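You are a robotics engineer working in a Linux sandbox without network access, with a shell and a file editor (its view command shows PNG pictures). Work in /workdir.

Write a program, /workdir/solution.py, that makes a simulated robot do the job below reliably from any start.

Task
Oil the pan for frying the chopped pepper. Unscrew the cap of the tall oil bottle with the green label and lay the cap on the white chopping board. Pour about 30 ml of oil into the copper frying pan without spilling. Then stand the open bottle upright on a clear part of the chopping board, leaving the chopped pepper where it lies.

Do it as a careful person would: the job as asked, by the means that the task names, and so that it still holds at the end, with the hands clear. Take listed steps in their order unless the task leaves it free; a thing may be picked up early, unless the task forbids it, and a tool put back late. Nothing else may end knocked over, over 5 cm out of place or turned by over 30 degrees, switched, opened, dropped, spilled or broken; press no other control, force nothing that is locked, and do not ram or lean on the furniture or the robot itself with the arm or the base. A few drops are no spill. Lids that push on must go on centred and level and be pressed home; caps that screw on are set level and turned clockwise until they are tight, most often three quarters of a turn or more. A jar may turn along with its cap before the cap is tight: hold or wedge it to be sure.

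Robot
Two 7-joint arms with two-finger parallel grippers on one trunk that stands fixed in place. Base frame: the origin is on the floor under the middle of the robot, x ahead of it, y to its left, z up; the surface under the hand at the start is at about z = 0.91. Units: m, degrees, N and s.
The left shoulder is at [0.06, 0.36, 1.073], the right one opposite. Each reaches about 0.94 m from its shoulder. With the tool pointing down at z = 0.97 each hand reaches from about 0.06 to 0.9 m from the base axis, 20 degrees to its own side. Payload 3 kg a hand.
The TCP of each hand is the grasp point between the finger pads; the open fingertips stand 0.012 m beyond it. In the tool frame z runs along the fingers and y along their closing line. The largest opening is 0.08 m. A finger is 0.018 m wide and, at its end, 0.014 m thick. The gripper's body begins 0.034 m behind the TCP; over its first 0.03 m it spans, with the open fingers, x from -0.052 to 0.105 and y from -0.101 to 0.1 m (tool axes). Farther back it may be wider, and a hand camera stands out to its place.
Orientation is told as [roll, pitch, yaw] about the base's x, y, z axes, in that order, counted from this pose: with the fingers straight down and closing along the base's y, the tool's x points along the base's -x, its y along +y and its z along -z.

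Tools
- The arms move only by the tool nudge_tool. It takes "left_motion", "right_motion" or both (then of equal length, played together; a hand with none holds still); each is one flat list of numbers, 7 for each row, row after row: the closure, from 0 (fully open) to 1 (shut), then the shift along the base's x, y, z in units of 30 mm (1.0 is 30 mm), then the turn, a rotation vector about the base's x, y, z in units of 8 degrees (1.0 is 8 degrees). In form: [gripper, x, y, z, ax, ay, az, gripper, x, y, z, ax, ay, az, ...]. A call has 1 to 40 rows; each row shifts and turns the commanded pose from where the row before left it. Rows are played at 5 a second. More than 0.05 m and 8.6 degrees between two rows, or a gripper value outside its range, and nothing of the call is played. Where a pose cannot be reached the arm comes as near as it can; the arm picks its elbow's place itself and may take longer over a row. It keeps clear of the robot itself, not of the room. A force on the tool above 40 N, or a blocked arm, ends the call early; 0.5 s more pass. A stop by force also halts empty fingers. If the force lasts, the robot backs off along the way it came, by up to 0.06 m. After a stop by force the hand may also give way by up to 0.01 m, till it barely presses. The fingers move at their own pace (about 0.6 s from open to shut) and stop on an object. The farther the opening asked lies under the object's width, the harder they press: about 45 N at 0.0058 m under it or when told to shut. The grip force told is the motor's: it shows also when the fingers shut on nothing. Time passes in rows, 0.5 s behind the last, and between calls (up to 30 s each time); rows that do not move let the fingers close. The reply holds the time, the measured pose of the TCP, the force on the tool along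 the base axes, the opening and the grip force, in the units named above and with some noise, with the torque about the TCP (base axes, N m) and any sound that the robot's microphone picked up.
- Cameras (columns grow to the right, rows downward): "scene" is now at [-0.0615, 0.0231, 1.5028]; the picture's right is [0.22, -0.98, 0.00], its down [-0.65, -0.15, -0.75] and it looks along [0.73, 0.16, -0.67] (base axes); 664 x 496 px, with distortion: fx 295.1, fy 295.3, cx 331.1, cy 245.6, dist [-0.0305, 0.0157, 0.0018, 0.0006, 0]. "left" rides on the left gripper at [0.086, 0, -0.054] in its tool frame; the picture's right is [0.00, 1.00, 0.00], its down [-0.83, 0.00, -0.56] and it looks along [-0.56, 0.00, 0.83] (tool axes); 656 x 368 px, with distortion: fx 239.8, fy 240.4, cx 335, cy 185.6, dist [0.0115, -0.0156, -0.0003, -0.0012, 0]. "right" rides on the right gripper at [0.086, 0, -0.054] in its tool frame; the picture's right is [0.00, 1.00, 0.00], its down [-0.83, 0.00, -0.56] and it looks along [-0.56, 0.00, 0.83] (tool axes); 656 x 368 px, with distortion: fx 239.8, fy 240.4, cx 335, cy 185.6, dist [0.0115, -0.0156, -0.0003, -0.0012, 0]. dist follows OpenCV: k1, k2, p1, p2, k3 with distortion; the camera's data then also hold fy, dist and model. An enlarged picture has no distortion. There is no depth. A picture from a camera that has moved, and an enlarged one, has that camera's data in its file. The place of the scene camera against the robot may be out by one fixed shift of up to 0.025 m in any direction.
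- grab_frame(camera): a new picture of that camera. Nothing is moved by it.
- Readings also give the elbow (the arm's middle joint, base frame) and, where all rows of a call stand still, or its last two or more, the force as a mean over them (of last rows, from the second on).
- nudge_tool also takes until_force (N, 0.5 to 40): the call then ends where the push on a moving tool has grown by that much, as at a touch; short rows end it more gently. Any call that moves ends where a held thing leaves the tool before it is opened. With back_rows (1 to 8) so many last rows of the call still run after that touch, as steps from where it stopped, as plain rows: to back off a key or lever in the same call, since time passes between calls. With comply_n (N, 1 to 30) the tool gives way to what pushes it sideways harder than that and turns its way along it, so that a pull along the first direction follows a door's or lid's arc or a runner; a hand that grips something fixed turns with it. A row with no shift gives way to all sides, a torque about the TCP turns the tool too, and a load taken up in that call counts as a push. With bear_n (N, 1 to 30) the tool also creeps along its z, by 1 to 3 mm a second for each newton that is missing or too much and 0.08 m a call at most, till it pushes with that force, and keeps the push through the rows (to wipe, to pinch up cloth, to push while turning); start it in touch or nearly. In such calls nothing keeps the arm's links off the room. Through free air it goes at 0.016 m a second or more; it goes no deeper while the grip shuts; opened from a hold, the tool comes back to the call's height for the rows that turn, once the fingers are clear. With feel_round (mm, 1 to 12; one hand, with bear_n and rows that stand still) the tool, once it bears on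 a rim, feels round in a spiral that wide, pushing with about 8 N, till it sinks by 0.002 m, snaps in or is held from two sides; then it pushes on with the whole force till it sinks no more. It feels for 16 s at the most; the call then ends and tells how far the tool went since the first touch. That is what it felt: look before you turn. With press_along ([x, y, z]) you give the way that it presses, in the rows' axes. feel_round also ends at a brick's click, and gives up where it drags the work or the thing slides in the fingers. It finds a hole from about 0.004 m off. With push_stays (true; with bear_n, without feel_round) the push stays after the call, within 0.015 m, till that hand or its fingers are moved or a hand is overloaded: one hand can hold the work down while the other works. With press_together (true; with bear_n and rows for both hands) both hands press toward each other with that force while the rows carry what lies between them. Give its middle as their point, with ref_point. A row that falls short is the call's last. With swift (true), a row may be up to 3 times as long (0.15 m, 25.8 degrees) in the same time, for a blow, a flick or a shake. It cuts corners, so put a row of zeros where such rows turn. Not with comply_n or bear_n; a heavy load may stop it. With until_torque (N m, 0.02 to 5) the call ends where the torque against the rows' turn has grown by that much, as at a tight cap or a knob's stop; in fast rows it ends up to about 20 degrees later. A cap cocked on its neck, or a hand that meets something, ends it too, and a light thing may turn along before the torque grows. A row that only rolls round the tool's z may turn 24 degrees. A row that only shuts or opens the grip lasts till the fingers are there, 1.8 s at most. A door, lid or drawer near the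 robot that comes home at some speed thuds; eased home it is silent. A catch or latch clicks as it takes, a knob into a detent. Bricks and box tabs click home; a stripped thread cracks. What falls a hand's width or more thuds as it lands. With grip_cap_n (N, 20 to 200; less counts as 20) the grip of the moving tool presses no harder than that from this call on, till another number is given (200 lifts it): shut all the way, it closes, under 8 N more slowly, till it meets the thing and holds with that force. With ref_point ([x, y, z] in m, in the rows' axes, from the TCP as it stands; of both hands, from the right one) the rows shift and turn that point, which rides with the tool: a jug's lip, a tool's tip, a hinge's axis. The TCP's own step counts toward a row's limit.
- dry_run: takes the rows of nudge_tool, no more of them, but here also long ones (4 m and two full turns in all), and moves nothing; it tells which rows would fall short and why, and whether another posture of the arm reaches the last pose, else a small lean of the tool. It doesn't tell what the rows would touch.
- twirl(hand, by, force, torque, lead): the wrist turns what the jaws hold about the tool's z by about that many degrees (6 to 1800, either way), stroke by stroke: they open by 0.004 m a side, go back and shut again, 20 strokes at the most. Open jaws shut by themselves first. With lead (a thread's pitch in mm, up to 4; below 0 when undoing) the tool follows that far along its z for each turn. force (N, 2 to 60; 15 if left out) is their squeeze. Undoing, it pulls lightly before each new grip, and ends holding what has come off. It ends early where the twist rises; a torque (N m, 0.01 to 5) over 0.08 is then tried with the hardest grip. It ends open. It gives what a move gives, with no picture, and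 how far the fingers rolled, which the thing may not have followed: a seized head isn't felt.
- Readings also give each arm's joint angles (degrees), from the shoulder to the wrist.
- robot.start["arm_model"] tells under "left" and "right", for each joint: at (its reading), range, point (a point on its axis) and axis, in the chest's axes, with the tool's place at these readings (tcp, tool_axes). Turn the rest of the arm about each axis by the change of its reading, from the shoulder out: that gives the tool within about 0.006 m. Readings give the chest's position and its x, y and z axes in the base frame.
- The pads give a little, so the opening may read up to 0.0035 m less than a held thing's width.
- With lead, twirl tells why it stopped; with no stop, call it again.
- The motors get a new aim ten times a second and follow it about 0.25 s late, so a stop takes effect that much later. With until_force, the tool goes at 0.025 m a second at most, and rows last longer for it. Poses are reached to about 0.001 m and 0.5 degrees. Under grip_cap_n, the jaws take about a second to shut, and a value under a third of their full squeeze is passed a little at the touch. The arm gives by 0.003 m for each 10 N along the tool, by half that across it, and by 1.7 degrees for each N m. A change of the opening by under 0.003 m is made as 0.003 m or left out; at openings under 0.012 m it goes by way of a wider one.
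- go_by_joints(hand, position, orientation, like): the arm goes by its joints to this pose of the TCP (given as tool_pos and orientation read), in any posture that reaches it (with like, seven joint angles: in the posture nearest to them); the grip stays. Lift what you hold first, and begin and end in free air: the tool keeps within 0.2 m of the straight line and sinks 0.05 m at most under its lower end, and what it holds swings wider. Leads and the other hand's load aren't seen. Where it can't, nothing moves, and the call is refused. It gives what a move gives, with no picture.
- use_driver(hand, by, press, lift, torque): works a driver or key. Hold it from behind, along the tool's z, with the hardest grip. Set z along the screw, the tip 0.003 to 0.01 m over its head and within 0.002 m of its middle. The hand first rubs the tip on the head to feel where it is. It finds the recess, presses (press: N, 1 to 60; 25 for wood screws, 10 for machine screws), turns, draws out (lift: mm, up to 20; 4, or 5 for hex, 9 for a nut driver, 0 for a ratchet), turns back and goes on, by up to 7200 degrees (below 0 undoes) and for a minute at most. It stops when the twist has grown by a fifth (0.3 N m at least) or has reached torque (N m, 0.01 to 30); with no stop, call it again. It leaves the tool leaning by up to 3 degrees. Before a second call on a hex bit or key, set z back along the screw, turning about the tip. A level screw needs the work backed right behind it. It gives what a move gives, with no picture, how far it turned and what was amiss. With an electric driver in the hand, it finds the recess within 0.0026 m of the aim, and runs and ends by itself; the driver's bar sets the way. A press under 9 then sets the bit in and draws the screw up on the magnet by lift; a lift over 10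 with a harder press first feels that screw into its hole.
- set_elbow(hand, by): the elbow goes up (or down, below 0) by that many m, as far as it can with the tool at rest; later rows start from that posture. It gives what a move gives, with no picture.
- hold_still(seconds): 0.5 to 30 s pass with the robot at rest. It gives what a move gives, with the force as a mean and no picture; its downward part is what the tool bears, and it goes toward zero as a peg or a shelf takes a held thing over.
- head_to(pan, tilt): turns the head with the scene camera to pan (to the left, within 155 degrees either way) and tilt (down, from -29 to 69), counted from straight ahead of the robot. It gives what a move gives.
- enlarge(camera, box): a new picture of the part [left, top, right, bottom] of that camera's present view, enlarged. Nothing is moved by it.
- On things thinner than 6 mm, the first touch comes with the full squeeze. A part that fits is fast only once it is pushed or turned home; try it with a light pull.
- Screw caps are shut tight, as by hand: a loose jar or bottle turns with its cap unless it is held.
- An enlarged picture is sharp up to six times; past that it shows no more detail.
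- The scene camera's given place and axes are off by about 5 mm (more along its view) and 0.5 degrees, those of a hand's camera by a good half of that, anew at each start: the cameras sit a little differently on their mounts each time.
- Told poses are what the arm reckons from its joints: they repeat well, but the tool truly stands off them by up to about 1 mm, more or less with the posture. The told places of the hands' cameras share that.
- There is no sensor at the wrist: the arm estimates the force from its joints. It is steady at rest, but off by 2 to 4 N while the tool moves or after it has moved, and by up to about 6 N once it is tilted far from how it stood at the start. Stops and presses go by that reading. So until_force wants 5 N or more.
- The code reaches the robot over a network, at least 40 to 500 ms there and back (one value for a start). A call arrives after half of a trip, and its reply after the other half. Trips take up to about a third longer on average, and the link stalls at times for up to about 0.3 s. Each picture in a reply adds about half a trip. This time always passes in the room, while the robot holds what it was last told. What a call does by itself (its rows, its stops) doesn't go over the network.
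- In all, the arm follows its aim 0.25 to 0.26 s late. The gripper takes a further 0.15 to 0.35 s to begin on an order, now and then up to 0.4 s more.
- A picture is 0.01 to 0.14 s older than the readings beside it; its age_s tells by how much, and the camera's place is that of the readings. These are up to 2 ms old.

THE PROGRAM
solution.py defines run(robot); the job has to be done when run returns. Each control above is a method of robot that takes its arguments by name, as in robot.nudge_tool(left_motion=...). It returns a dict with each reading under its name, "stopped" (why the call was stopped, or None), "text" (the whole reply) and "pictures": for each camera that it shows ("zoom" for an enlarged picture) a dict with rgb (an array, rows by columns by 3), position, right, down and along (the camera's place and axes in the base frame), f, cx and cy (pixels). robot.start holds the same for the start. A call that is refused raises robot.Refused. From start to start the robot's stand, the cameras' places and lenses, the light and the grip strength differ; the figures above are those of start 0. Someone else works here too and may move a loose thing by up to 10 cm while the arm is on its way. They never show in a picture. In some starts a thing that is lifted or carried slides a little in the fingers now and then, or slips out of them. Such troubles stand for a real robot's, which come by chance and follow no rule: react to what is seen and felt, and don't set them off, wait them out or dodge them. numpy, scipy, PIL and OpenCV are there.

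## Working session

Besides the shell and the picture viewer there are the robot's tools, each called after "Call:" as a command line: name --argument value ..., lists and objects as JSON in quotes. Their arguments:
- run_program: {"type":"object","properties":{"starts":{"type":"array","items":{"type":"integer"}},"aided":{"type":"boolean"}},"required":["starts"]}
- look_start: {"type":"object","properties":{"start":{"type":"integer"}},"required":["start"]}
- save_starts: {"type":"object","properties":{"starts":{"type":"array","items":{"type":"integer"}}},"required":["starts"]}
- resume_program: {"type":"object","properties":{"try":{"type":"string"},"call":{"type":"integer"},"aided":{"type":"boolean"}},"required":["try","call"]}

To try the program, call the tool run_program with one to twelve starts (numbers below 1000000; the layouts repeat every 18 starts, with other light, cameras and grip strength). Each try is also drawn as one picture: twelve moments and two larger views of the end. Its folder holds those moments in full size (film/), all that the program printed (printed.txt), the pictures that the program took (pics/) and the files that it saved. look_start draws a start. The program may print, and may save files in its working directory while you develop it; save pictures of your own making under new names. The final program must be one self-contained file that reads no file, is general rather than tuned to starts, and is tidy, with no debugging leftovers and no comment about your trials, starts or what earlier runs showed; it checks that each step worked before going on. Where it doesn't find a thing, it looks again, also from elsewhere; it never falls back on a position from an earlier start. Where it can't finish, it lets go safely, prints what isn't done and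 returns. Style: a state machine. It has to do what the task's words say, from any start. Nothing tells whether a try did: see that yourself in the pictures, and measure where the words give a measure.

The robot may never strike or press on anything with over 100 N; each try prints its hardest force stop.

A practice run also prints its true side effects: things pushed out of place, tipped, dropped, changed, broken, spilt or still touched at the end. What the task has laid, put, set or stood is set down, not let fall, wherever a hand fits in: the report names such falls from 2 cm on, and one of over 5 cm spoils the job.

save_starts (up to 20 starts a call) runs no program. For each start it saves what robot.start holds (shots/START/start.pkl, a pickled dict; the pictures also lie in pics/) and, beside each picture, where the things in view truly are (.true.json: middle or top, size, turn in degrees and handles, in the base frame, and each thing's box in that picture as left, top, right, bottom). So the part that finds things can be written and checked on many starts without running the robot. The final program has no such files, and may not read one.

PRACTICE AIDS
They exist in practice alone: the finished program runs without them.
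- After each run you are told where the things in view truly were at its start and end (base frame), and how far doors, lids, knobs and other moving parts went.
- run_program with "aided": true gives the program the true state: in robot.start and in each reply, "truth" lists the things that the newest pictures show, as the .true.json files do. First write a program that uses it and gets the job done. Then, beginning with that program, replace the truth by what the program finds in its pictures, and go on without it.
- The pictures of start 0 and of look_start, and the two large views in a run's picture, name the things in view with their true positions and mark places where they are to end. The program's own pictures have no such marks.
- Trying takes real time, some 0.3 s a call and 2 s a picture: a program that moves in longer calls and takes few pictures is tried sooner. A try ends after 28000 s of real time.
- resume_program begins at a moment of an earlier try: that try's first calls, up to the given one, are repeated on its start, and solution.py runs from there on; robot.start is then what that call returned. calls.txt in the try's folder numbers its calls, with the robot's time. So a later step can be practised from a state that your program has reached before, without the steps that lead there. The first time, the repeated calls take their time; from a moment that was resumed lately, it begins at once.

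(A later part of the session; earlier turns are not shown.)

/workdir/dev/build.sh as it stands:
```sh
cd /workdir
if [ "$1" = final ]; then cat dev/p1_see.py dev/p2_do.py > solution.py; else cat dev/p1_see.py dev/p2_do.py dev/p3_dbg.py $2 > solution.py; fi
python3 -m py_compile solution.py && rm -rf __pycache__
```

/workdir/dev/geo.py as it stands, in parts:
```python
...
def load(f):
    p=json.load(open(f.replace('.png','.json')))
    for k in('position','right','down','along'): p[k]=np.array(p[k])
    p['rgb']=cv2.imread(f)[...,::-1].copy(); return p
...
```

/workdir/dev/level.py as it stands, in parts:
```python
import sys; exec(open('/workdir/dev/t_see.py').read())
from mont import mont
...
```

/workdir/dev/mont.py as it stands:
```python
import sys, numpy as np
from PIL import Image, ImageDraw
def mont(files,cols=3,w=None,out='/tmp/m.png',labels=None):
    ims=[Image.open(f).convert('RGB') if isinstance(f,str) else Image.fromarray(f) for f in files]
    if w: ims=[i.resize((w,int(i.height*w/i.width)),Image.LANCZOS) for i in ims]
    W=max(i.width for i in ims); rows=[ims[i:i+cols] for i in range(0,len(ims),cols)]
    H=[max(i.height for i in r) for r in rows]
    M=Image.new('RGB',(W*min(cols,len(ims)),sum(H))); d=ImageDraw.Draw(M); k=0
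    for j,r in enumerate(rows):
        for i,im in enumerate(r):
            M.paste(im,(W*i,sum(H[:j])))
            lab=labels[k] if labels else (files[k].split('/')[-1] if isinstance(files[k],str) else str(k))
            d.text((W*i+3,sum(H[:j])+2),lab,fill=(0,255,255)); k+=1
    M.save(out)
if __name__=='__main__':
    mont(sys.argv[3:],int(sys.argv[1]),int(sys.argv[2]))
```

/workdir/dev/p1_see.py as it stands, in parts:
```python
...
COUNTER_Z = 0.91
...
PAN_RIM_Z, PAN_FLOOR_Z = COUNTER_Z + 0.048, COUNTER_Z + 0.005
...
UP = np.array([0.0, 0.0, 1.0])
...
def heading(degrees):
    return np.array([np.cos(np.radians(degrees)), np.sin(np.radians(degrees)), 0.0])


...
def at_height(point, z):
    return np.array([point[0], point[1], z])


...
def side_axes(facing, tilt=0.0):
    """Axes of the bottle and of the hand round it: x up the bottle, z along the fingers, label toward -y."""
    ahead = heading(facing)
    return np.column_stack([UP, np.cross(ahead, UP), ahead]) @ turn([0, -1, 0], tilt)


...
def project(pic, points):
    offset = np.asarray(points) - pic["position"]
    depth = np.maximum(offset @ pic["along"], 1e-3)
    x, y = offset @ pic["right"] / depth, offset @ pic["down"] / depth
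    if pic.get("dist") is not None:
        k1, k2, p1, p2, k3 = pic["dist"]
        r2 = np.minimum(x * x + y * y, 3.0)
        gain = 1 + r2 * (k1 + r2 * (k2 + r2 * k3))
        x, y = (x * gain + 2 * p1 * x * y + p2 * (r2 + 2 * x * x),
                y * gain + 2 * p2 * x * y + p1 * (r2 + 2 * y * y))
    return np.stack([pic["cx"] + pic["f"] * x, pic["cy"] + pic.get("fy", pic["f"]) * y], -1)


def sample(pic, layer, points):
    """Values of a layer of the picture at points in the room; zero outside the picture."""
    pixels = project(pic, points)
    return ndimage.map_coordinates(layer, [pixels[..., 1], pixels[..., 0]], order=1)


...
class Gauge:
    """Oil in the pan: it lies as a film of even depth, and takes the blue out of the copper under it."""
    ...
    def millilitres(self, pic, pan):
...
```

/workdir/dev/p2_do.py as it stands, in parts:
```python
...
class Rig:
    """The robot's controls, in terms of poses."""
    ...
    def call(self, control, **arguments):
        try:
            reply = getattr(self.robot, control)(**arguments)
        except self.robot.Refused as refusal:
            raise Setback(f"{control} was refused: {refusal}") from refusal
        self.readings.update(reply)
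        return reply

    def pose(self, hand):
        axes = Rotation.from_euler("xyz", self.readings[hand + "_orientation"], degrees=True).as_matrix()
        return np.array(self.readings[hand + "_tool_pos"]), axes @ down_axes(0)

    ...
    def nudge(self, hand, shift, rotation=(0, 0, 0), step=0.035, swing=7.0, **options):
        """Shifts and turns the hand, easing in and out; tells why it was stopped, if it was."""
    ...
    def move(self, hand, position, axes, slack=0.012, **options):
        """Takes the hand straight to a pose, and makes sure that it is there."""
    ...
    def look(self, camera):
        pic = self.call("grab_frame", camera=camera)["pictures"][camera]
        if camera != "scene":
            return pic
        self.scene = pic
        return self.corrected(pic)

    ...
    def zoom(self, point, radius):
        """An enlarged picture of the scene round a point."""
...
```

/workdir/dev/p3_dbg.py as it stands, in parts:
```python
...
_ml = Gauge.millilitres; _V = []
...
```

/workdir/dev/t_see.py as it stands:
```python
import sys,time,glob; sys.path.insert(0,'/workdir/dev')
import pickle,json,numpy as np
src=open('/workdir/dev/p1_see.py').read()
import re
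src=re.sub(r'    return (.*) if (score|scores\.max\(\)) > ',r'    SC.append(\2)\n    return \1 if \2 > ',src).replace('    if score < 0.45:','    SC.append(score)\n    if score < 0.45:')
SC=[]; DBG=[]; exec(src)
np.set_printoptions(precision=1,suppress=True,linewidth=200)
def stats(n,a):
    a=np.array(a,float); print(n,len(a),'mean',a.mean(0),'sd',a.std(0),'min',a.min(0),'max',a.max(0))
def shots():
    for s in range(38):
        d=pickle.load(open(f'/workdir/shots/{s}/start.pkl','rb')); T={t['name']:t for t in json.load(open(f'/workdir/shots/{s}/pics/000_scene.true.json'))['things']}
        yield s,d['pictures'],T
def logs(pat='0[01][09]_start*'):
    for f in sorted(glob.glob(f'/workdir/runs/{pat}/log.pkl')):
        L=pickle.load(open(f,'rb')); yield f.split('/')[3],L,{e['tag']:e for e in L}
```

View /tmp/m.png

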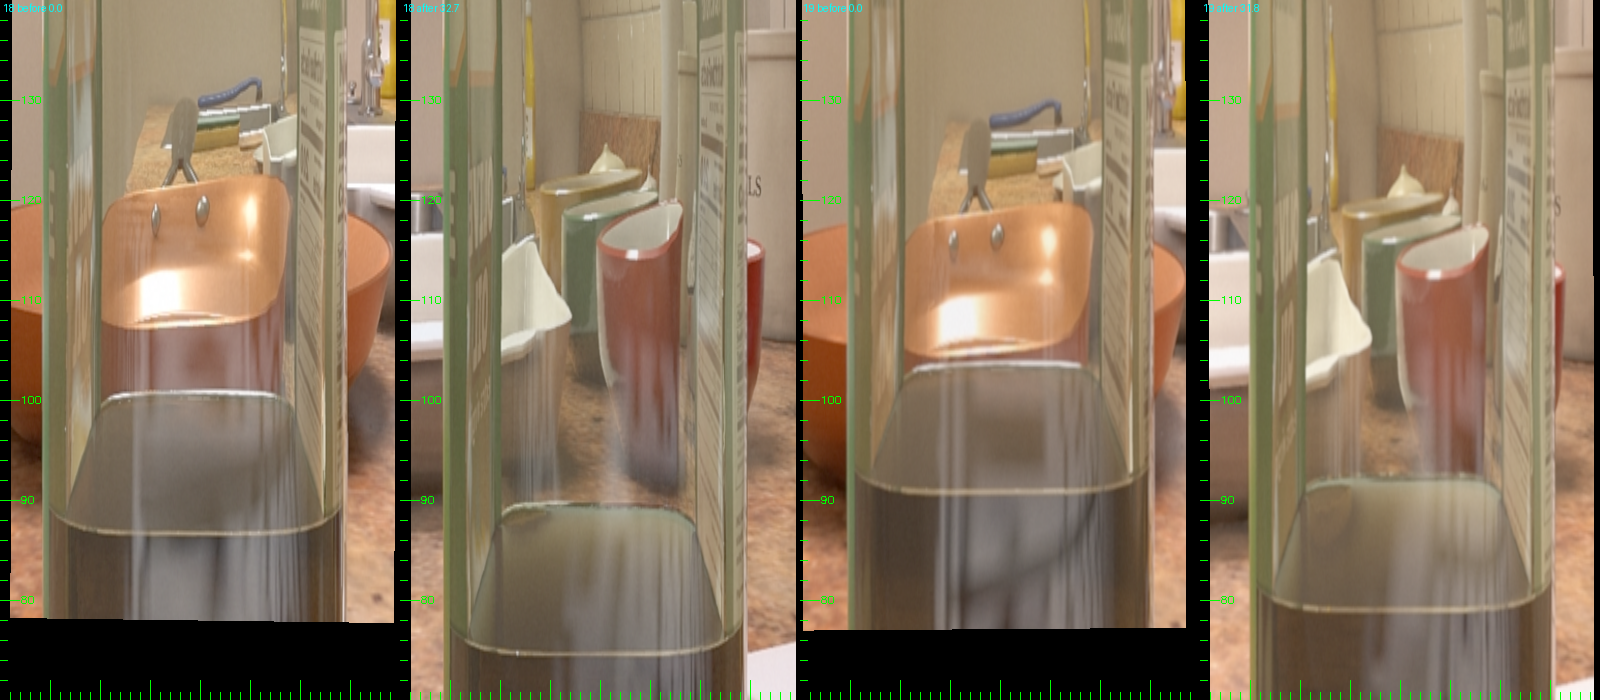

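```bash
cd /workdir; for r in 013_start1 013_start13 013_start15 013_start16; do echo $r $(grep -A60 "STATE pour" runs/$r/trace.txt | grep fit_pan | sed -n 3p) $(grep fit_camera_shift runs/$r/trace.txt); done
cat > /tmp/x.py <<'E'

def run(robot):
    rig = Rig.__new__(Rig); rig.robot = robot; rig.readings = dict(robot.start); rig.closure = {"left": 0.0, "right": 1.0}; rig.scene_shift = np.zeros(3)
    rig.look("scene"); T = {t["name"]: t for t in rig.readings["truth"]}
    pan = at_height(np.array(T["frying pan"]["centre"]) - [0, .097, 0], PAN_RIM_Z); h = heading(115); out = []
    def at(t, **k):
        rig.move("right", at_height(pan - np.interp(t, [0, 20, 55, 70], [.245, .235, .193, .187]) * h, COUNTER_Z + np.interp(t, [0, 20, 55, 70], [.135, .149, .144, .13])), side_axes(115, t), swing=4, **k)
    def level(tag):
        rig.call("hold_still", seconds=6)
        out.append((tag, rig.call("enlarge", camera="right", box=[225, 200, 445, 330])["pictures"]["zoom"], rig.pose("right"), rig.zoom(pan, .17), pan))
    def tip():
        for t in (20, 55, 80): at(t)
    def back():
        rig.nudge("right", 0 * UP, 12 * rig.pose("right")[1][:, 1], swing=6); rig.call("hold_still", seconds=3)
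        for t in (55, 20, 0): at(t)
    at(0); level("start"); tip(); at(87); rig.call("hold_still", seconds=5); back(); level("tilt only")
    G = Gauge(out[0][3], pan); t = 88.0; V = 0
    for target in (4, 15, 27, 42):
        tip(); at(t - 1)
        while True:
            rig.nudge("right", 0 * UP, -0.3 * rig.pose("right")[1][:, 1]); rig.call("hold_still", seconds=1.5)
            V = _ml(G, rig.zoom(pan, .17), pan)
            if V > target: break
        t = np.degrees(np.arccos(rig.pose("right")[1][2, 0])) - .5; back(); level(f"{target}"); print(target, t, _ml(G, out[-1][3], pan))
    tip(); at(t - 3); rig.call("hold_still", seconds=2); F = []
    rig.call("nudge_tool", right_motion=[1, 0, 0, 0, *(-rig.pose("right")[1][:, 1] * 12 / 8)], swift=True)
    for i in range(50):
        r = rig.call("hold_still", seconds=0.5); F.append([r["time_s"], *r["right_mean force"], *r["right_moment"]])
    print(np.array(F)[:, 3].round(2)); back(); level("big")
    _pk.dump((out, F), open("cal.pkl", "wb"))
E
cp /tmp/x.py dev/x_cal.py; sh dev/build.sh dev /tmp/x.py
```

```text
013_start1 67 fit_pan -> [0.504 0.302 0.958] s0.73 12 fit_camera_shift -> ([-0.023 -0.005 -0.009], 92.091) s0.79
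013_start13 67 fit_pan -> [0.506 0.3 0.958] s0.76 12 fit_camera_shift -> ([-0.008 -0.012 -0.012], 91.670) s0.81
013_start15 80 fit_pan -> [0.558 0.252 0.958] s0.76 12 fit_camera_shift -> ([-0.01 0. -0.007], 92.527) s0.80
013_start16 76 fit_pan -> [0.556 0.25 0.958] s0.76 10 fit_camera_shift -> ([-0.002 0.004 -0.005], 92.079) s0.81
```

Call:
resume_program --try "013_start13" --call 66 --aided true

```text
start 13: the program ran to its end; ended at 447 s after 220 calls; force stops 0; side effects: oil is still touched; picture: runs/018_start13/film.png
truly, at the start (base frame, m): olive oil bottle middle [0.525, -0.1, 1.054], turned -90.0 degrees; frying pan middle [0.505, 0.397, 0.953], turned -90.0 degrees; chopping board top [0.81, -0.02, 0.919], turned -88.0 degrees; lid middle [0.525, -0.1, 1.191], turned -90.0 degrees
truly, at the end (base frame, m): olive oil bottle middle [0.606, 0.084, 1.056], turned -66.0 degrees; frying pan middle [0.505, 0.397, 0.953], turned -90.0 degrees; chopping board top [0.81, -0.02, 0.919], turned -88.0 degrees; lid middle [0.723, 0.123, 0.929], turned -121.0 degrees; chopping board middle [0.81, 0.0, 0.914], turned -88.0 degrees; top drawer unit drawer middle [0.591, -0.069, 0.785], slid to 0.0 (shut 0.0, open 0.475); whole jalapeno middle [0.974, -0.059, 0.922], turned -92.0 degrees; second drawer unit drawer middle [0.591, -0.069, 0.64], slid to 0.0 (shut 0.0, open 0.475)
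truly, parts that move: top drawer unit drawer slides from 0 (shut) to 475 (open) mm: 0 at the start, 0 to 0 on the way, 0 at the end; gas range front left knob turns from 0 (shut) to 160 (open) degrees: 0 at the start, 0 to 0 on the way, 0 at the end; second drawer unit drawer slides from 0 (shut) to 475 (open) mm: 0 at the start, 0 to 0 on the way, 0 at the end
4 90.0 13.972499999999997
15 89.80000000000001 19.671749999999996
27 90.80000000000001 36.27225
42 91.00000000000001 47.769749999999995
[-2.4  -1.94 -1.65 -1.46 -1.35 -1.29 -1.25 -1.2  -1.16 -1.15 -1.13 -1.11 -1.14 -1.13 -1.12 -1.16 -1.18 -1.18 -1.19 -1.2  -1.17 -1.17 -1.15 -1.16 -1.17 -1.18 -1.19 -1.17 -1.17 -1.15 -1.16 -1.17 -1.17
 -1.17 -1.18 -1.19 -1.2  -1.18 -1.21 -1.17 -1.17 -1.18 -1.16 -1.16 -1.18 -1.19 -1.17 -1.16 -1.16 -1.15]
```

Call:
resume_program --try "013_start16" --call 75 --aided true

```text
start 16: the program ran to its end; ended at 564 s after 259 calls; force stops 0; side effects: oil is still touched; picture: runs/019_start16/film.png
truly, at the start (base frame, m): olive oil bottle middle [0.575, -0.15, 1.054], turned -90.0 degrees; frying pan middle [0.555, 0.347, 0.953], turned -90.0 degrees; chopping board top [0.86, -0.07, 0.919], turned -88.0 degrees; lid middle [0.575, -0.15, 1.191], turned -90.0 degrees
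truly, at the end (base frame, m): olive oil bottle middle [0.657, 0.032, 1.063], turned -65.0 degrees; frying pan middle [0.555, 0.347, 0.953], turned -90.0 degrees; chopping board top [0.86, -0.07, 0.919], turned -88.0 degrees; lid middle [0.775, 0.074, 0.929], turned -124.0 degrees; chopping board middle [0.86, -0.05, 0.914], turned -88.0 degrees; top drawer unit drawer middle [0.641, -0.119, 0.785], slid to 0.0 (shut 0.0, open 0.475); whole jalapeno middle [1.024, -0.109, 0.922], turned -92.0 degrees; second drawer unit drawer middle [0.641, -0.119, 0.64], slid to 0.0 (shut 0.0, open 0.475)
truly, parts that move: top drawer unit drawer slides from 0 (shut) to 475 (open) mm: 0 at the start, 0 to 0 on the way, 0 at the end; gas range front left knob turns from 0 (shut) to 160 (open) degrees: 0 at the start, 0 to 0 on the way, 0 at the end; second drawer unit drawer slides from 0 (shut) to 475 (open) mm: 0 at the start, 0 to 0 on the way, 0 at the end
4 94.0 7.71975
15 94.5 22.004999999999995
27 94.2 30.428999999999995
42 95.4 53.28675
[-4.11 -3.69 -3.5  -3.41 -3.34 -3.3  -3.28 -3.24 -3.23 -3.21 -3.21 -3.2  -3.19 -3.2  -3.2  -3.2  -3.21 -3.22 -3.21 -3.23 -3.25 -3.24 -3.24 -3.27 -3.27 -3.28 -3.27 -3.25 -3.23 -3.24 -3.23 -3.21 -3.21
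 -3.21 -3.21 -3.22 -3.22 -3.23 -3.23 -3.23 -3.22 -3.22 -3.23 -3.22 -3.21 -3.2  -3.2  -3.19 -3.19 -3.19]
```

```bash
cd /workdir; cat > /tmp/g.py <<'E'
exec(open('/workdir/dev/t_see.py').read())
from mont import mont
ims=[];lab=[]
for f,sh in (('018_start13',[-.008,-.012,-.012]),('019_start16',[-.002,.004,-.005])):
    out,F=pickle.load(open(f'/workdir/runs/{f}/cal.pkl','rb')); cal=lambda p: dict(p,position=p['position']+sh)
    G=Gauge(cal(out[0][3]),out[0][4])
    for tag,p,(pos,ax),sp,pan in out:
        A=G.millilitres(cal(sp),pan)/.225
        up,side=np.meshgrid(np.arange(.115,.05,-.0002),np.arange(-.032,.032,.0005),indexing='ij')
        Gd=pos+(up[...,None]-.115)*ax[:,0]+side[...,None]*ax[:,1]+(.006+.029)*ax[:,2]
        im=np.stack([sample(p,p['rgb'][...,i].astype(float),Gd) for i in range(3)],-1); im=(255*(im/255)**.7).astype(np.uint8).copy()
        for z in range(52,115,2): r=int((115-z)*5); im[r,:8 if z%10 else 20]=[0,255,0]; cv2.putText(im,str(z),(20,r+3),0,.35,(0,255,0)) if z%10==0 else 0
        ims.append(cv2.resize(im,None,fx=2,fy=1.6)); lab.append(f"{f[9:]} {tag} A={A:.0f}")
mont(ims,7,None,'/tmp/m.png',lab)
E
python3 /tmp/g.py
```

```text
(no output)
```

View /tmp/m.png

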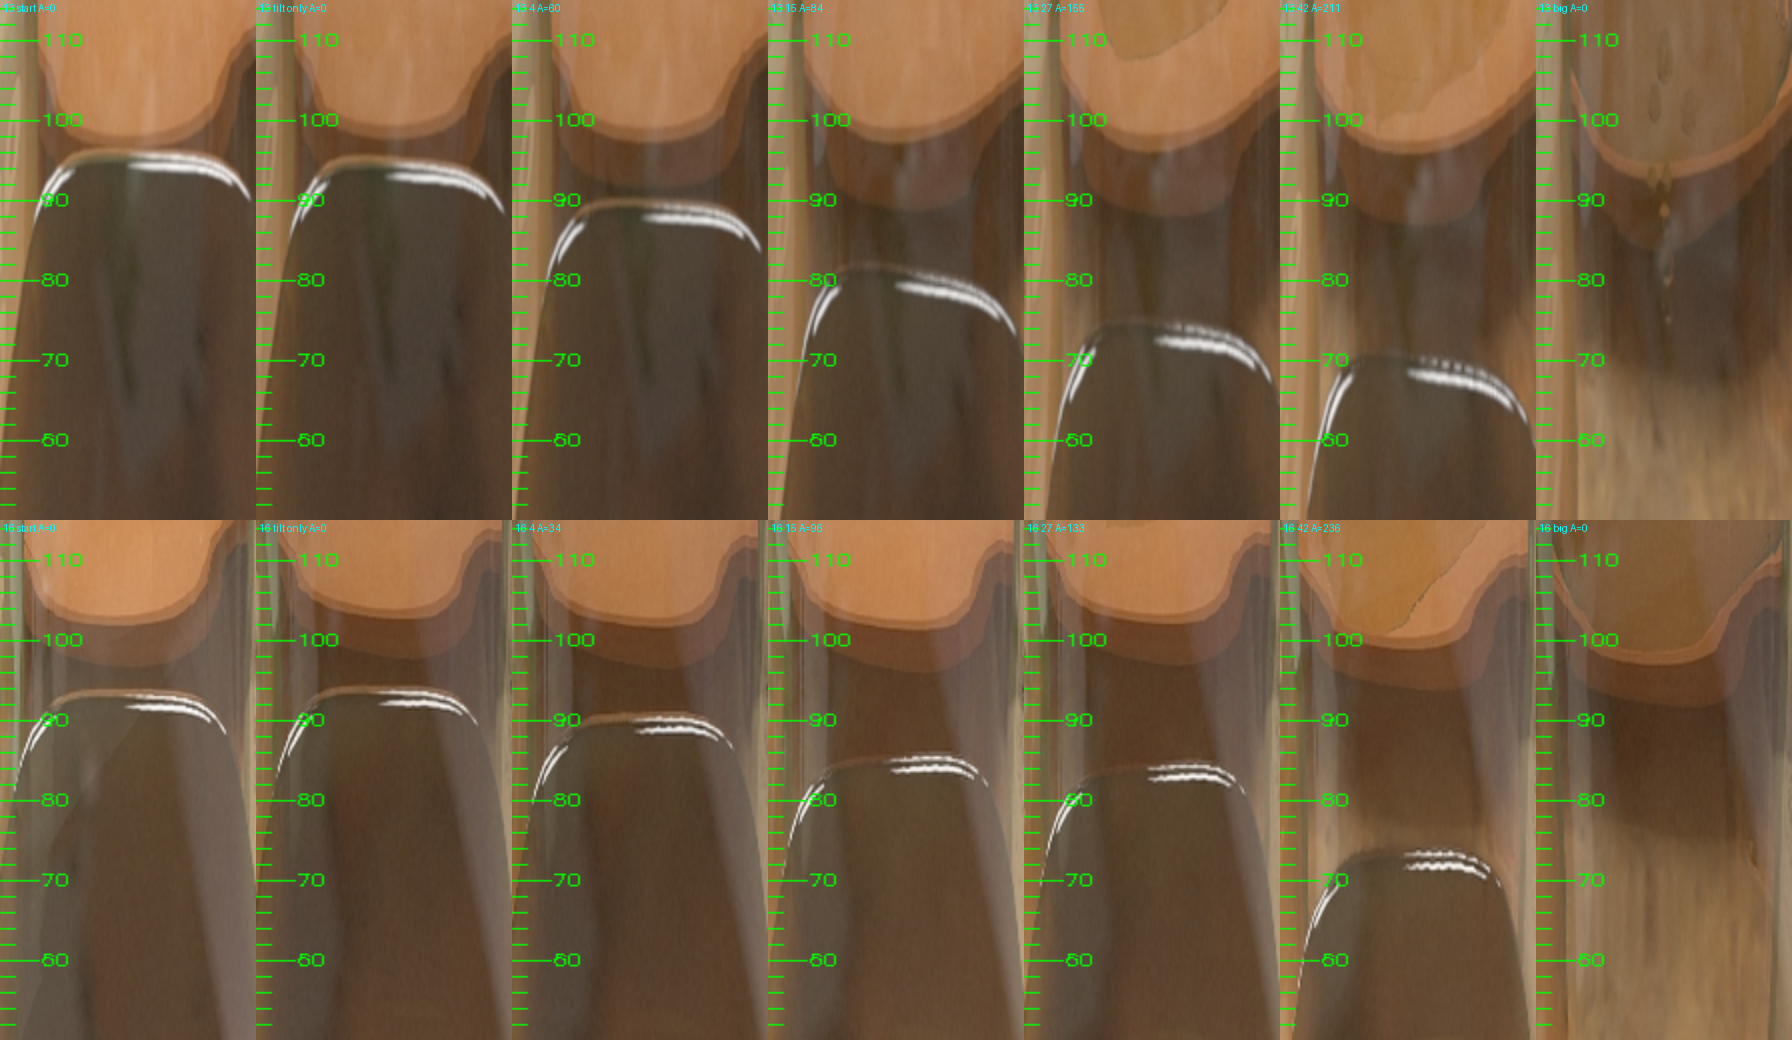

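```bash
cd /workdir; ls dev runs | head -80; cat dev/build.sh; wc -l dev/p1_see.py dev/p2_do.py dev/p3_dbg.py
```

```text
dev:
aided1.py
build.sh
geo.py
kin.py
level.py
lib0.py
mont.py
p1_see.py
p2_do.py
p3_dbg.py
t_all.py
t_see.py
tr.sh
x_cal.py
x_side.py

runs:
002_start0
003_start0
004_start0
005_start0
006_start0
007_start0
009_start1
009_start2
009_start3
009_start4
009_start5
009_start6
010_start10
010_start11
010_start12
010_start13
010_start14
010_start7
010_start8
010_start9
011_start2
012_start2
013_start1
013_start13
013_start15
013_start16
013_start3
013_start5
014_start5
015_start5
016_start17
016_start18
017_start18
017_start19
018_start13
019_start16
cd /workdir
if [ "$1" = final ]; then cat dev/p1_see.py dev/p2_do.py > solution.py; else cat dev/p1_see.py dev/p2_do.py dev/p3_dbg.py $2 > solution.py; fi
python3 -m py_compile solution.py && rm -rf __pycache__
  352 dev/p1_see.py
  623 dev/p2_do.py
   58 dev/p3_dbg.py
 1033 total
```

```bash
cd /workdir; cat dev/p1_see.py
```

```text
"""Oil the pan: unscrew the bottle, lay the cap on the board, pour 30 ml, stand the bottle on the board.

The right hand holds the bottle from the side, the left hand works the cap and looks at the board.
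The scene camera follows the bottle by its label and gauges the oil by the size of the puddle.
"""
import itertools
from collections import Counter, namedtuple
from enum import Enum

import cv2
import numpy as np
from scipy import ndimage, optimize
from scipy.spatial.transform import Rotation

# Sizes of the things, in m. Heights on the bottle count from its foot.
COUNTER_Z = 0.91
BOTTLE_HALF, BOTTLE_HEIGHT = 0.031, 0.288
LABEL_HALF, LABEL_SPAN = 0.026, (0.031, 0.165)
PLAQUE_HALF, PLAQUE_SPAN = 0.0225, (0.127, 0.157)
CAP_RADIUS, CAP_HEIGHT, CAP_TOP = 0.014, 0.020, 0.291
PAN_RADIUS, PAN_FLOOR_RADIUS = 0.153, 0.104
PAN_RIM_Z, PAN_FLOOR_Z = COUNTER_Z + 0.048, COUNTER_Z + 0.005
BOARD_HALF, BOARD_Z = np.array([0.135, 0.2]), COUNTER_Z + 0.009
OIL_FILM = 0.00225

# What is asked for, and how the work is done.
OIL_ML, OIL_SHORT_ML = 30.0, 3.0
GRIP_HEIGHT, GRIP_GAP = 0.115, 0.005
POUR_FACING, STAND_FACING = 115.0, 75.0
CLEAR_Z = COUNTER_Z + 0.36
SHOULDER = {"left": np.array([0.06, 0.36, 1.073]), "right": np.array([0.06, -0.36, 1.073])}
PARK = {"left": np.array([0.36, 0.5, 1.33]), "right": np.array([0.42, -0.42, 1.33])}
HEAD_POSES = [(8, 40), (-20, 40), (35, 40), (8, 55), (8, 25)]
WORK_CENTRE, WORK_HALF = np.array([0.65, 0.05]), 0.65
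UP = np.array([0.0, 0.0, 1.0])


# ---------------------------------------------------------------- geometry

def heading(degrees):
    return np.array([np.cos(np.radians(degrees)), np.sin(np.radians(degrees)), 0.0])


def azimuth(vector):
    return float(np.degrees(np.arctan2(vector[1], vector[0])))


def at_height(point, z):
    return np.array([point[0], point[1], z])


def apart(a, b):
    """Distance in the horizontal plane; a may hold many points."""
    return np.linalg.norm(np.asarray(a)[..., :2] - np.asarray(b)[:2], axis=-1)


def turn(axis, degrees):
    return Rotation.from_rotvec(np.asarray(axis, float) * degrees, degrees=True).as_matrix()


def side_axes(facing, tilt=0.0):
    """Axes of the bottle and of the hand round it: x up the bottle, z along the fingers, label toward -y."""
    ahead = heading(facing)
    return np.column_stack([UP, np.cross(ahead, UP), ahead]) @ turn([0, -1, 0], tilt)


def down_axes(yaw, lean=0.0):
    """Axes of a hand that points down, or leans outward from there."""
    return turn(UP, yaw) @ turn([0, -1, 0], lean) @ np.diag([-1.0, 1.0, -1.0])


# ---------------------------------------------------------------- pictures

def project(pic, points):
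    offset = np.asarray(points) - pic["position"]
    depth = np.maximum(offset @ pic["along"], 1e-3)
    x, y = offset @ pic["right"] / depth, offset @ pic["down"] / depth
    if pic.get("dist") is not None:
        k1, k2, p1, p2, k3 = pic["dist"]
        r2 = np.minimum(x * x + y * y, 3.0)
        gain = 1 + r2 * (k1 + r2 * (k2 + r2 * k3))
        x, y = (x * gain + 2 * p1 * x * y + p2 * (r2 + 2 * x * x),
                y * gain + 2 * p2 * x * y + p1 * (r2 + 2 * y * y))
    return np.stack([pic["cx"] + pic["f"] * x, pic["cy"] + pic.get("fy", pic["f"]) * y], -1)


def sample(pic, layer, points):
    """Values of a layer of the picture at points in the room; zero outside the picture."""
    pixels = project(pic, points)
    return ndimage.map_coordinates(layer, [pixels[..., 1], pixels[..., 0]], order=1)


def plan_grid(centre, half, step, z):
    """A level square grid of points; its rows run along x and its columns along y."""
    span = np.arange(-round(half / step), round(half / step) + 1) * step
    x, y = np.meshgrid(centre[0] + span, centre[1] + span, indexing="ij")
    return np.stack([x, y, np.full_like(x, z)], -1)


def log_colours(pic, blur=0.8):
    smooth = cv2.GaussianBlur(pic["rgb"].astype(np.float32), (0, 0), blur)
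    return cv2.split(np.log(smooth + 4))


def ramp(values, low, high):
    return np.clip((values - low) / (high - low), 0, 1)


def greenness(pic):
    red, green, blue = log_colours(pic)
    return ramp(green - red, -0.05, 0.30) * ramp(green - blue, 0.05, 0.25)


def goldness(pic):
    red, green, blue = log_colours(pic)
    return ramp(1.6 * green - 0.6 * red - blue, 0.35, 0.75) * ramp(red - green, -0.05, 0.10)


def whiteness(pic):
    red, green, blue = log_colours(pic)
    return ramp(blue - red, -0.62, -0.38) * ramp(blue - min(np.median(green), 4.6), -0.35, 0.05)


def correlation(values, pattern):
    """How well the last axis of values follows the pattern, from -1 to 1."""
    pattern = (pattern - pattern.mean()) / pattern.std()
    return values @ pattern / len(pattern) / (values.std(-1) + 0.05)


def climb(score, start, steps):
    """The nearest maximum of score, and its value."""
    steps = np.asarray(steps, float)
    simplex = np.vstack([np.zeros(len(steps)), np.eye(len(steps))])
    best = optimize.minimize(lambda k: -score(start + k * steps), simplex[0], method="Nelder-Mead",
                             options={"initial_simplex": simplex, "xatol": 0.02, "fatol": 1e-4})
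    return start + best.x * steps, -best.fun


def peak(scores):
    return np.unravel_index(np.argmax(scores), scores.shape)


# ---------------------------------------------------------------- the bottle

def label_pattern(step, margin):
    """Points on and round the label, in the bottle's axes, and which of them are green."""
    side, up = np.meshgrid(np.arange(-LABEL_HALF - margin + step / 2, LABEL_HALF + margin, step),
                           np.arange(LABEL_SPAN[0] - margin + step / 2, LABEL_SPAN[1] + margin, step))
    sheet = (abs(side) < LABEL_HALF) & (up > LABEL_SPAN[0]) & (up < LABEL_SPAN[1])
    plaque = (abs(side) < PLAQUE_HALF) & (up > PLAQUE_SPAN[0]) & (up < PLAQUE_SPAN[1])
    lettering = (abs(side) < 0.02) & (up > 0.085) & (up < 0.121)
    points = np.stack([up, np.full_like(up, -BOTTLE_HALF), side], -1)
    return points[~lettering], (sheet & ~plaque)[~lettering].astype(float)


ROUGH_LABEL, FINE_LABEL = label_pattern(0.0087, 0.0174), label_pattern(0.002, 0.006)


def label_match(pic, green, foot, axes, pattern=FINE_LABEL):
    """How well the picture shows the label of a bottle in this pose; foot may hold many places."""
    points, is_green = pattern
    return correlation(sample(pic, green, np.asarray(foot)[..., None, :] + points @ axes.T), is_green)


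def spot_bottle(pic):
    """Rough foot of the standing bottle anywhere on the counter, or None."""
    green = greenness(pic)
    feet = plan_grid(WORK_CENTRE, WORK_HALF, 0.008, COUNTER_Z).reshape(-1, 3)
    feet = feet[sample(pic, green, feet + [-BOTTLE_HALF, 0, 0.075]) > 0.3]
    if not len(feet):
        return None
    scores = label_match(pic, green, feet, side_axes(90), ROUGH_LABEL)
    return feet[np.argmax(scores)] if scores.max() > 0.3 else None


def fit_standing_bottle(pic, near, facings):
    """Foot and facing of the bottle that stands near a place, or None."""
    green = greenness(pic)
    feet = plan_grid(near, 0.036, 0.004, near[2]).reshape(-1, 3)
    scores = np.array([label_match(pic, green, feet, side_axes(f), ROUGH_LABEL) for f in facings])
    starts = [np.r_[feet[np.argmax(row), :2], f] for row, f in zip(scores, facings)]
    fits = [climb(lambda q: label_match(pic, green, at_height(q, near[2]), side_axes(q[2])), start,
                  [0.003, 0.003, 4]) for start in starts]
    best, score = max(fits, key=lambda fit: fit[1])
    return (at_height(best, near[2]), best[2]) if score > 0.5 else None


def fit_camera_shift(pic, foot, seen_foot, facing):
    """What to add to the camera's place so that it shows the label on the bottle's known foot."""
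    green = greenness(pic)
    ray = seen_foot + 0.1 * UP - pic["position"]
    basis = np.column_stack([pic["right"], pic["down"], ray / np.linalg.norm(ray)])
    best, _ = climb(lambda q: label_match(pic, green, seen_foot + basis @ q[:3], side_axes(q[3])),
                    np.r_[0.0, 0.0, 0.0, facing], [0.002, 0.002, 0.015, 2])
    return foot - (seen_foot + basis @ best[:3]), best[3]


class Hold(namedtuple("Hold", "height gap lean")):
    """How the bottle sits in the fingers: the TCP's height on it, its axis beyond the TCP, its lean outward."""

    def bottle_pose(self, tool_position, tool_axes):
        axes = tool_axes @ turn([0, -1, 0], self.lean)
        return tool_position + axes @ [-self.height, 0, self.gap], axes

    def tool_pose(self, foot, axes):
        return foot - axes @ [-self.height, 0, self.gap], axes @ turn([0, 1, 0], self.lean)


def fit_hold(pic, tool_pose, last):
    """How the bottle now sits in the fingers, or None if its label is not there."""
    green = greenness(pic)

    def match(q, pattern=FINE_LABEL):
        return label_match(pic, green, *Hold(*q).bottle_pose(*tool_pose), pattern)

    best, score = climb(match, np.array(last), [0.003, 0.002, 2])
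    if score < 0.48:
        candidates = itertools.product(np.arange(0.08, 0.22, 0.005), np.arange(-0.005, 0.032, 0.006),
                                       range(-30, 31, 5))
        rough = max(candidates, key=lambda q: match(q, ROUGH_LABEL))
        best, score = max((best, score), climb(match, np.array(rough), [0.003, 0.002, 2]), key=lambda fit: fit[1])
    return Hold(*best) if score > 0.36 else None


# ---------------------------------------------------------------- the cap

def fit_cap(pic, near, reach):
    """Middle of the top of the upright gold cap within reach of a place and at its height, or None."""
    gold = goldness(pic)
    ring = np.array([heading(a) for a in range(0, 360, 10)])
    lower_rim = (ring @ (pic["position"] - near) > 0)[:, None] * UP

    def match(top, radius, height, offsets):
        offsets = np.r_[-np.array(offsets), offsets]
        points = np.vstack([ring * (radius + offset) - height * lower_rim for offset in offsets])
        inside = np.repeat(offsets < 0, len(ring)).astype(float)
        return correlation(sample(pic, gold, top[..., None, :] + points), inside)

    tops = plan_grid(near, reach, 0.003, near[2]).reshape(-1, 3)
    tops = tops[sample(pic, gold, tops) > 0.2]
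    if not len(tops):
        return None
    rough = tops[np.argmax(match(tops, CAP_RADIUS, CAP_HEIGHT, [0.003, 0.006, 0.01]))]
    best, score = climb(lambda q: match(at_height(q, near[2]), q[2], q[3], [0.0005, 0.001, 0.002, 0.003]),
                        np.r_[rough[:2], CAP_RADIUS, CAP_HEIGHT], [0.002, 0.002, -0.001, 0.002])
    return at_height(best, near[2]) if score > 0.5 and abs(best[2] - CAP_RADIUS) < 0.004 else None


def cap_offset(pic, position, axes):
    """How far the cap between the fingers stands to one side of the TCP."""
    sideways = np.arange(-0.04, 0.04, 0.001)
    gold = sample(pic, goldness(pic), position + np.outer(sideways, axes[:, 1]))
    return sideways @ gold / (gold.sum() + 1e-6)


# ---------------------------------------------------------------- the pan and the oil in it

def fit_pan(pic, near, reach):
    """Middle of the pan's rim: a circle of its size, bright and orange inside, or None."""
    step = 0.002
    grid = plan_grid(near, reach + PAN_RADIUS + 0.01, step, PAN_RIM_Z)
    red, _, blue = log_colours(pic)
    seen = sample(pic, np.ones_like(red), grid) > 0.99
    plan = cv2.GaussianBlur(sample(pic, 2 * red - blue, grid), (0, 0), 1.0)
    slopes = np.gradient(plan) * ndimage.binary_erosion(seen, iterations=5)
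    slopes = slopes / (np.hypot(*slopes) + 0.02)
    kernel = plan_grid((0, 0), PAN_RADIUS + 0.01, step, 0)
    radius = np.maximum(apart(kernel, (0, 0)), step)
    rim = np.exp(-0.5 * ((radius - PAN_RADIUS) / 0.002) ** 2)
    scores = sum(cv2.filter2D(slopes[i].astype(float), -1, -kernel[..., i] / radius * rim / rim.sum(),
                              borderType=cv2.BORDER_CONSTANT) for i in (0, 1))
    orange = cv2.blur(sample(pic, red - blue, grid), (90, 90))
    scores[(orange < 0.6) | (apart(grid, near) > reach)] = 0
    return grid[peak(scores)] if scores.max() > 0.25 else None


class Gauge:
    """Oil in the pan: it lies as a film of even depth, and takes the blue out of the copper under it."""
    STEP = 0.001

    def __init__(self, dry_pic, pan):
        self.grid = plan_grid((0, 0), PAN_FLOOR_RADIUS, self.STEP, PAN_FLOOR_Z)
        radius = apart(self.grid, (0, 0))
        self.floor = radius < PAN_FLOOR_RADIUS - 0.004
        self.edge = self.floor & (radius > PAN_FLOOR_RADIUS - 0.014)
        self.middle = radius < 0.045
        self.dry = self.yellowness(dry_pic, pan)

    def yellowness(self, pic, pan):
        red, _, blue = log_colours(pic, 1.5)
        return sample(pic, red - blue, self.grid + at_height(pan, 0))

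    def puddle(self, wet):
        wet = cv2.morphologyEx((wet & self.floor).astype(np.uint8), cv2.MORPH_OPEN, np.ones((7, 7), np.uint8))
        parts, _ = ndimage.label(ndimage.binary_fill_holes(wet))
        return np.isin(parts, parts[self.middle]) & (parts > 0)

    def millilitres(self, pic, pan):
        change = self.yellowness(pic, pan) - self.dry
        change -= np.clip(np.median(change[self.edge]), -0.1, 0.1)
        core = self.puddle(change > 0.2)
        if not core.any():
            return 0.0
        area = self.puddle(change > np.median(change[core]) / 2).sum() * self.STEP ** 2
        return float(area * OIL_FILM * 1e6)


# ---------------------------------------------------------------- the board

class Board(namedtuple("Board", "centre yaw")):
    """Where the chopping board lies."""

    def inset(self, points):
        """How far points lie inside the board's edge."""
        local = (points - self.centre) @ turn(UP, self.yaw)
        return (BOARD_HALF - abs(local[..., :2])).min(-1)


def fit_board(pic, near, reach):
    """A white rectangle of the board's size within reach of a place, or None."""
    step = 0.005
    grid = plan_grid(near, reach + 0.26, step, BOARD_Z)
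    white = whiteness(pic)
    plan = sample(pic, white, grid)
    kernel = plan_grid((0, 0), 0.26, step, 0)
    fits = []
    for yaw in range(-90, 90, 4):
        inset = Board(np.zeros(3), yaw).inset(kernel)
        inside, outside = (inset > 0) & (inset < 0.04), (inset < 0) & (inset > -0.02)
        scores = cv2.filter2D(plan, -1, inside / inside.sum() - outside / outside.sum(),
                              borderType=cv2.BORDER_CONSTANT)
        scores[apart(grid, near) > reach] = 0
        fits.append((scores.max(), *grid[peak(scores)][:2], yaw))
    score, *rough = max(fits)
    if score < 0.45:
        return None
    points = plan_grid((0, 0), 0.21, 0.003, 0).reshape(-1, 3)
    inset = Board(np.zeros(3), 0).inset(points)
    points, inside = points[abs(inset) < 0.008], (inset[abs(inset) < 0.008] > 0).astype(float)
    best, _ = climb(lambda q: correlation(sample(pic, white, at_height(q, BOARD_Z) + points @ turn(UP, q[2]).T),
                                          inside), np.array(rough), [0.004, 0.004, 2])
    return Board(at_height(best, BOARD_Z), best[2])


def clearance(pic, centre, half):
    """Points at the board's height, and for each the distance to the nearest that is not bare and white."""
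    step = 0.0015
    grid = plan_grid(centre, half, step, BOARD_Z)
    blue = sample(pic, log_colours(pic)[2], grid)
    specks = cv2.morphologyEx(blue, cv2.MORPH_BLACKHAT, np.ones((9, 9), np.uint8)) > 0.3
    bare = (sample(pic, whiteness(pic), grid) > 0.3) & ~specks
    return grid, ndimage.distance_transform_edt(np.pad(bare, 1))[1:-1, 1:-1] * step
```

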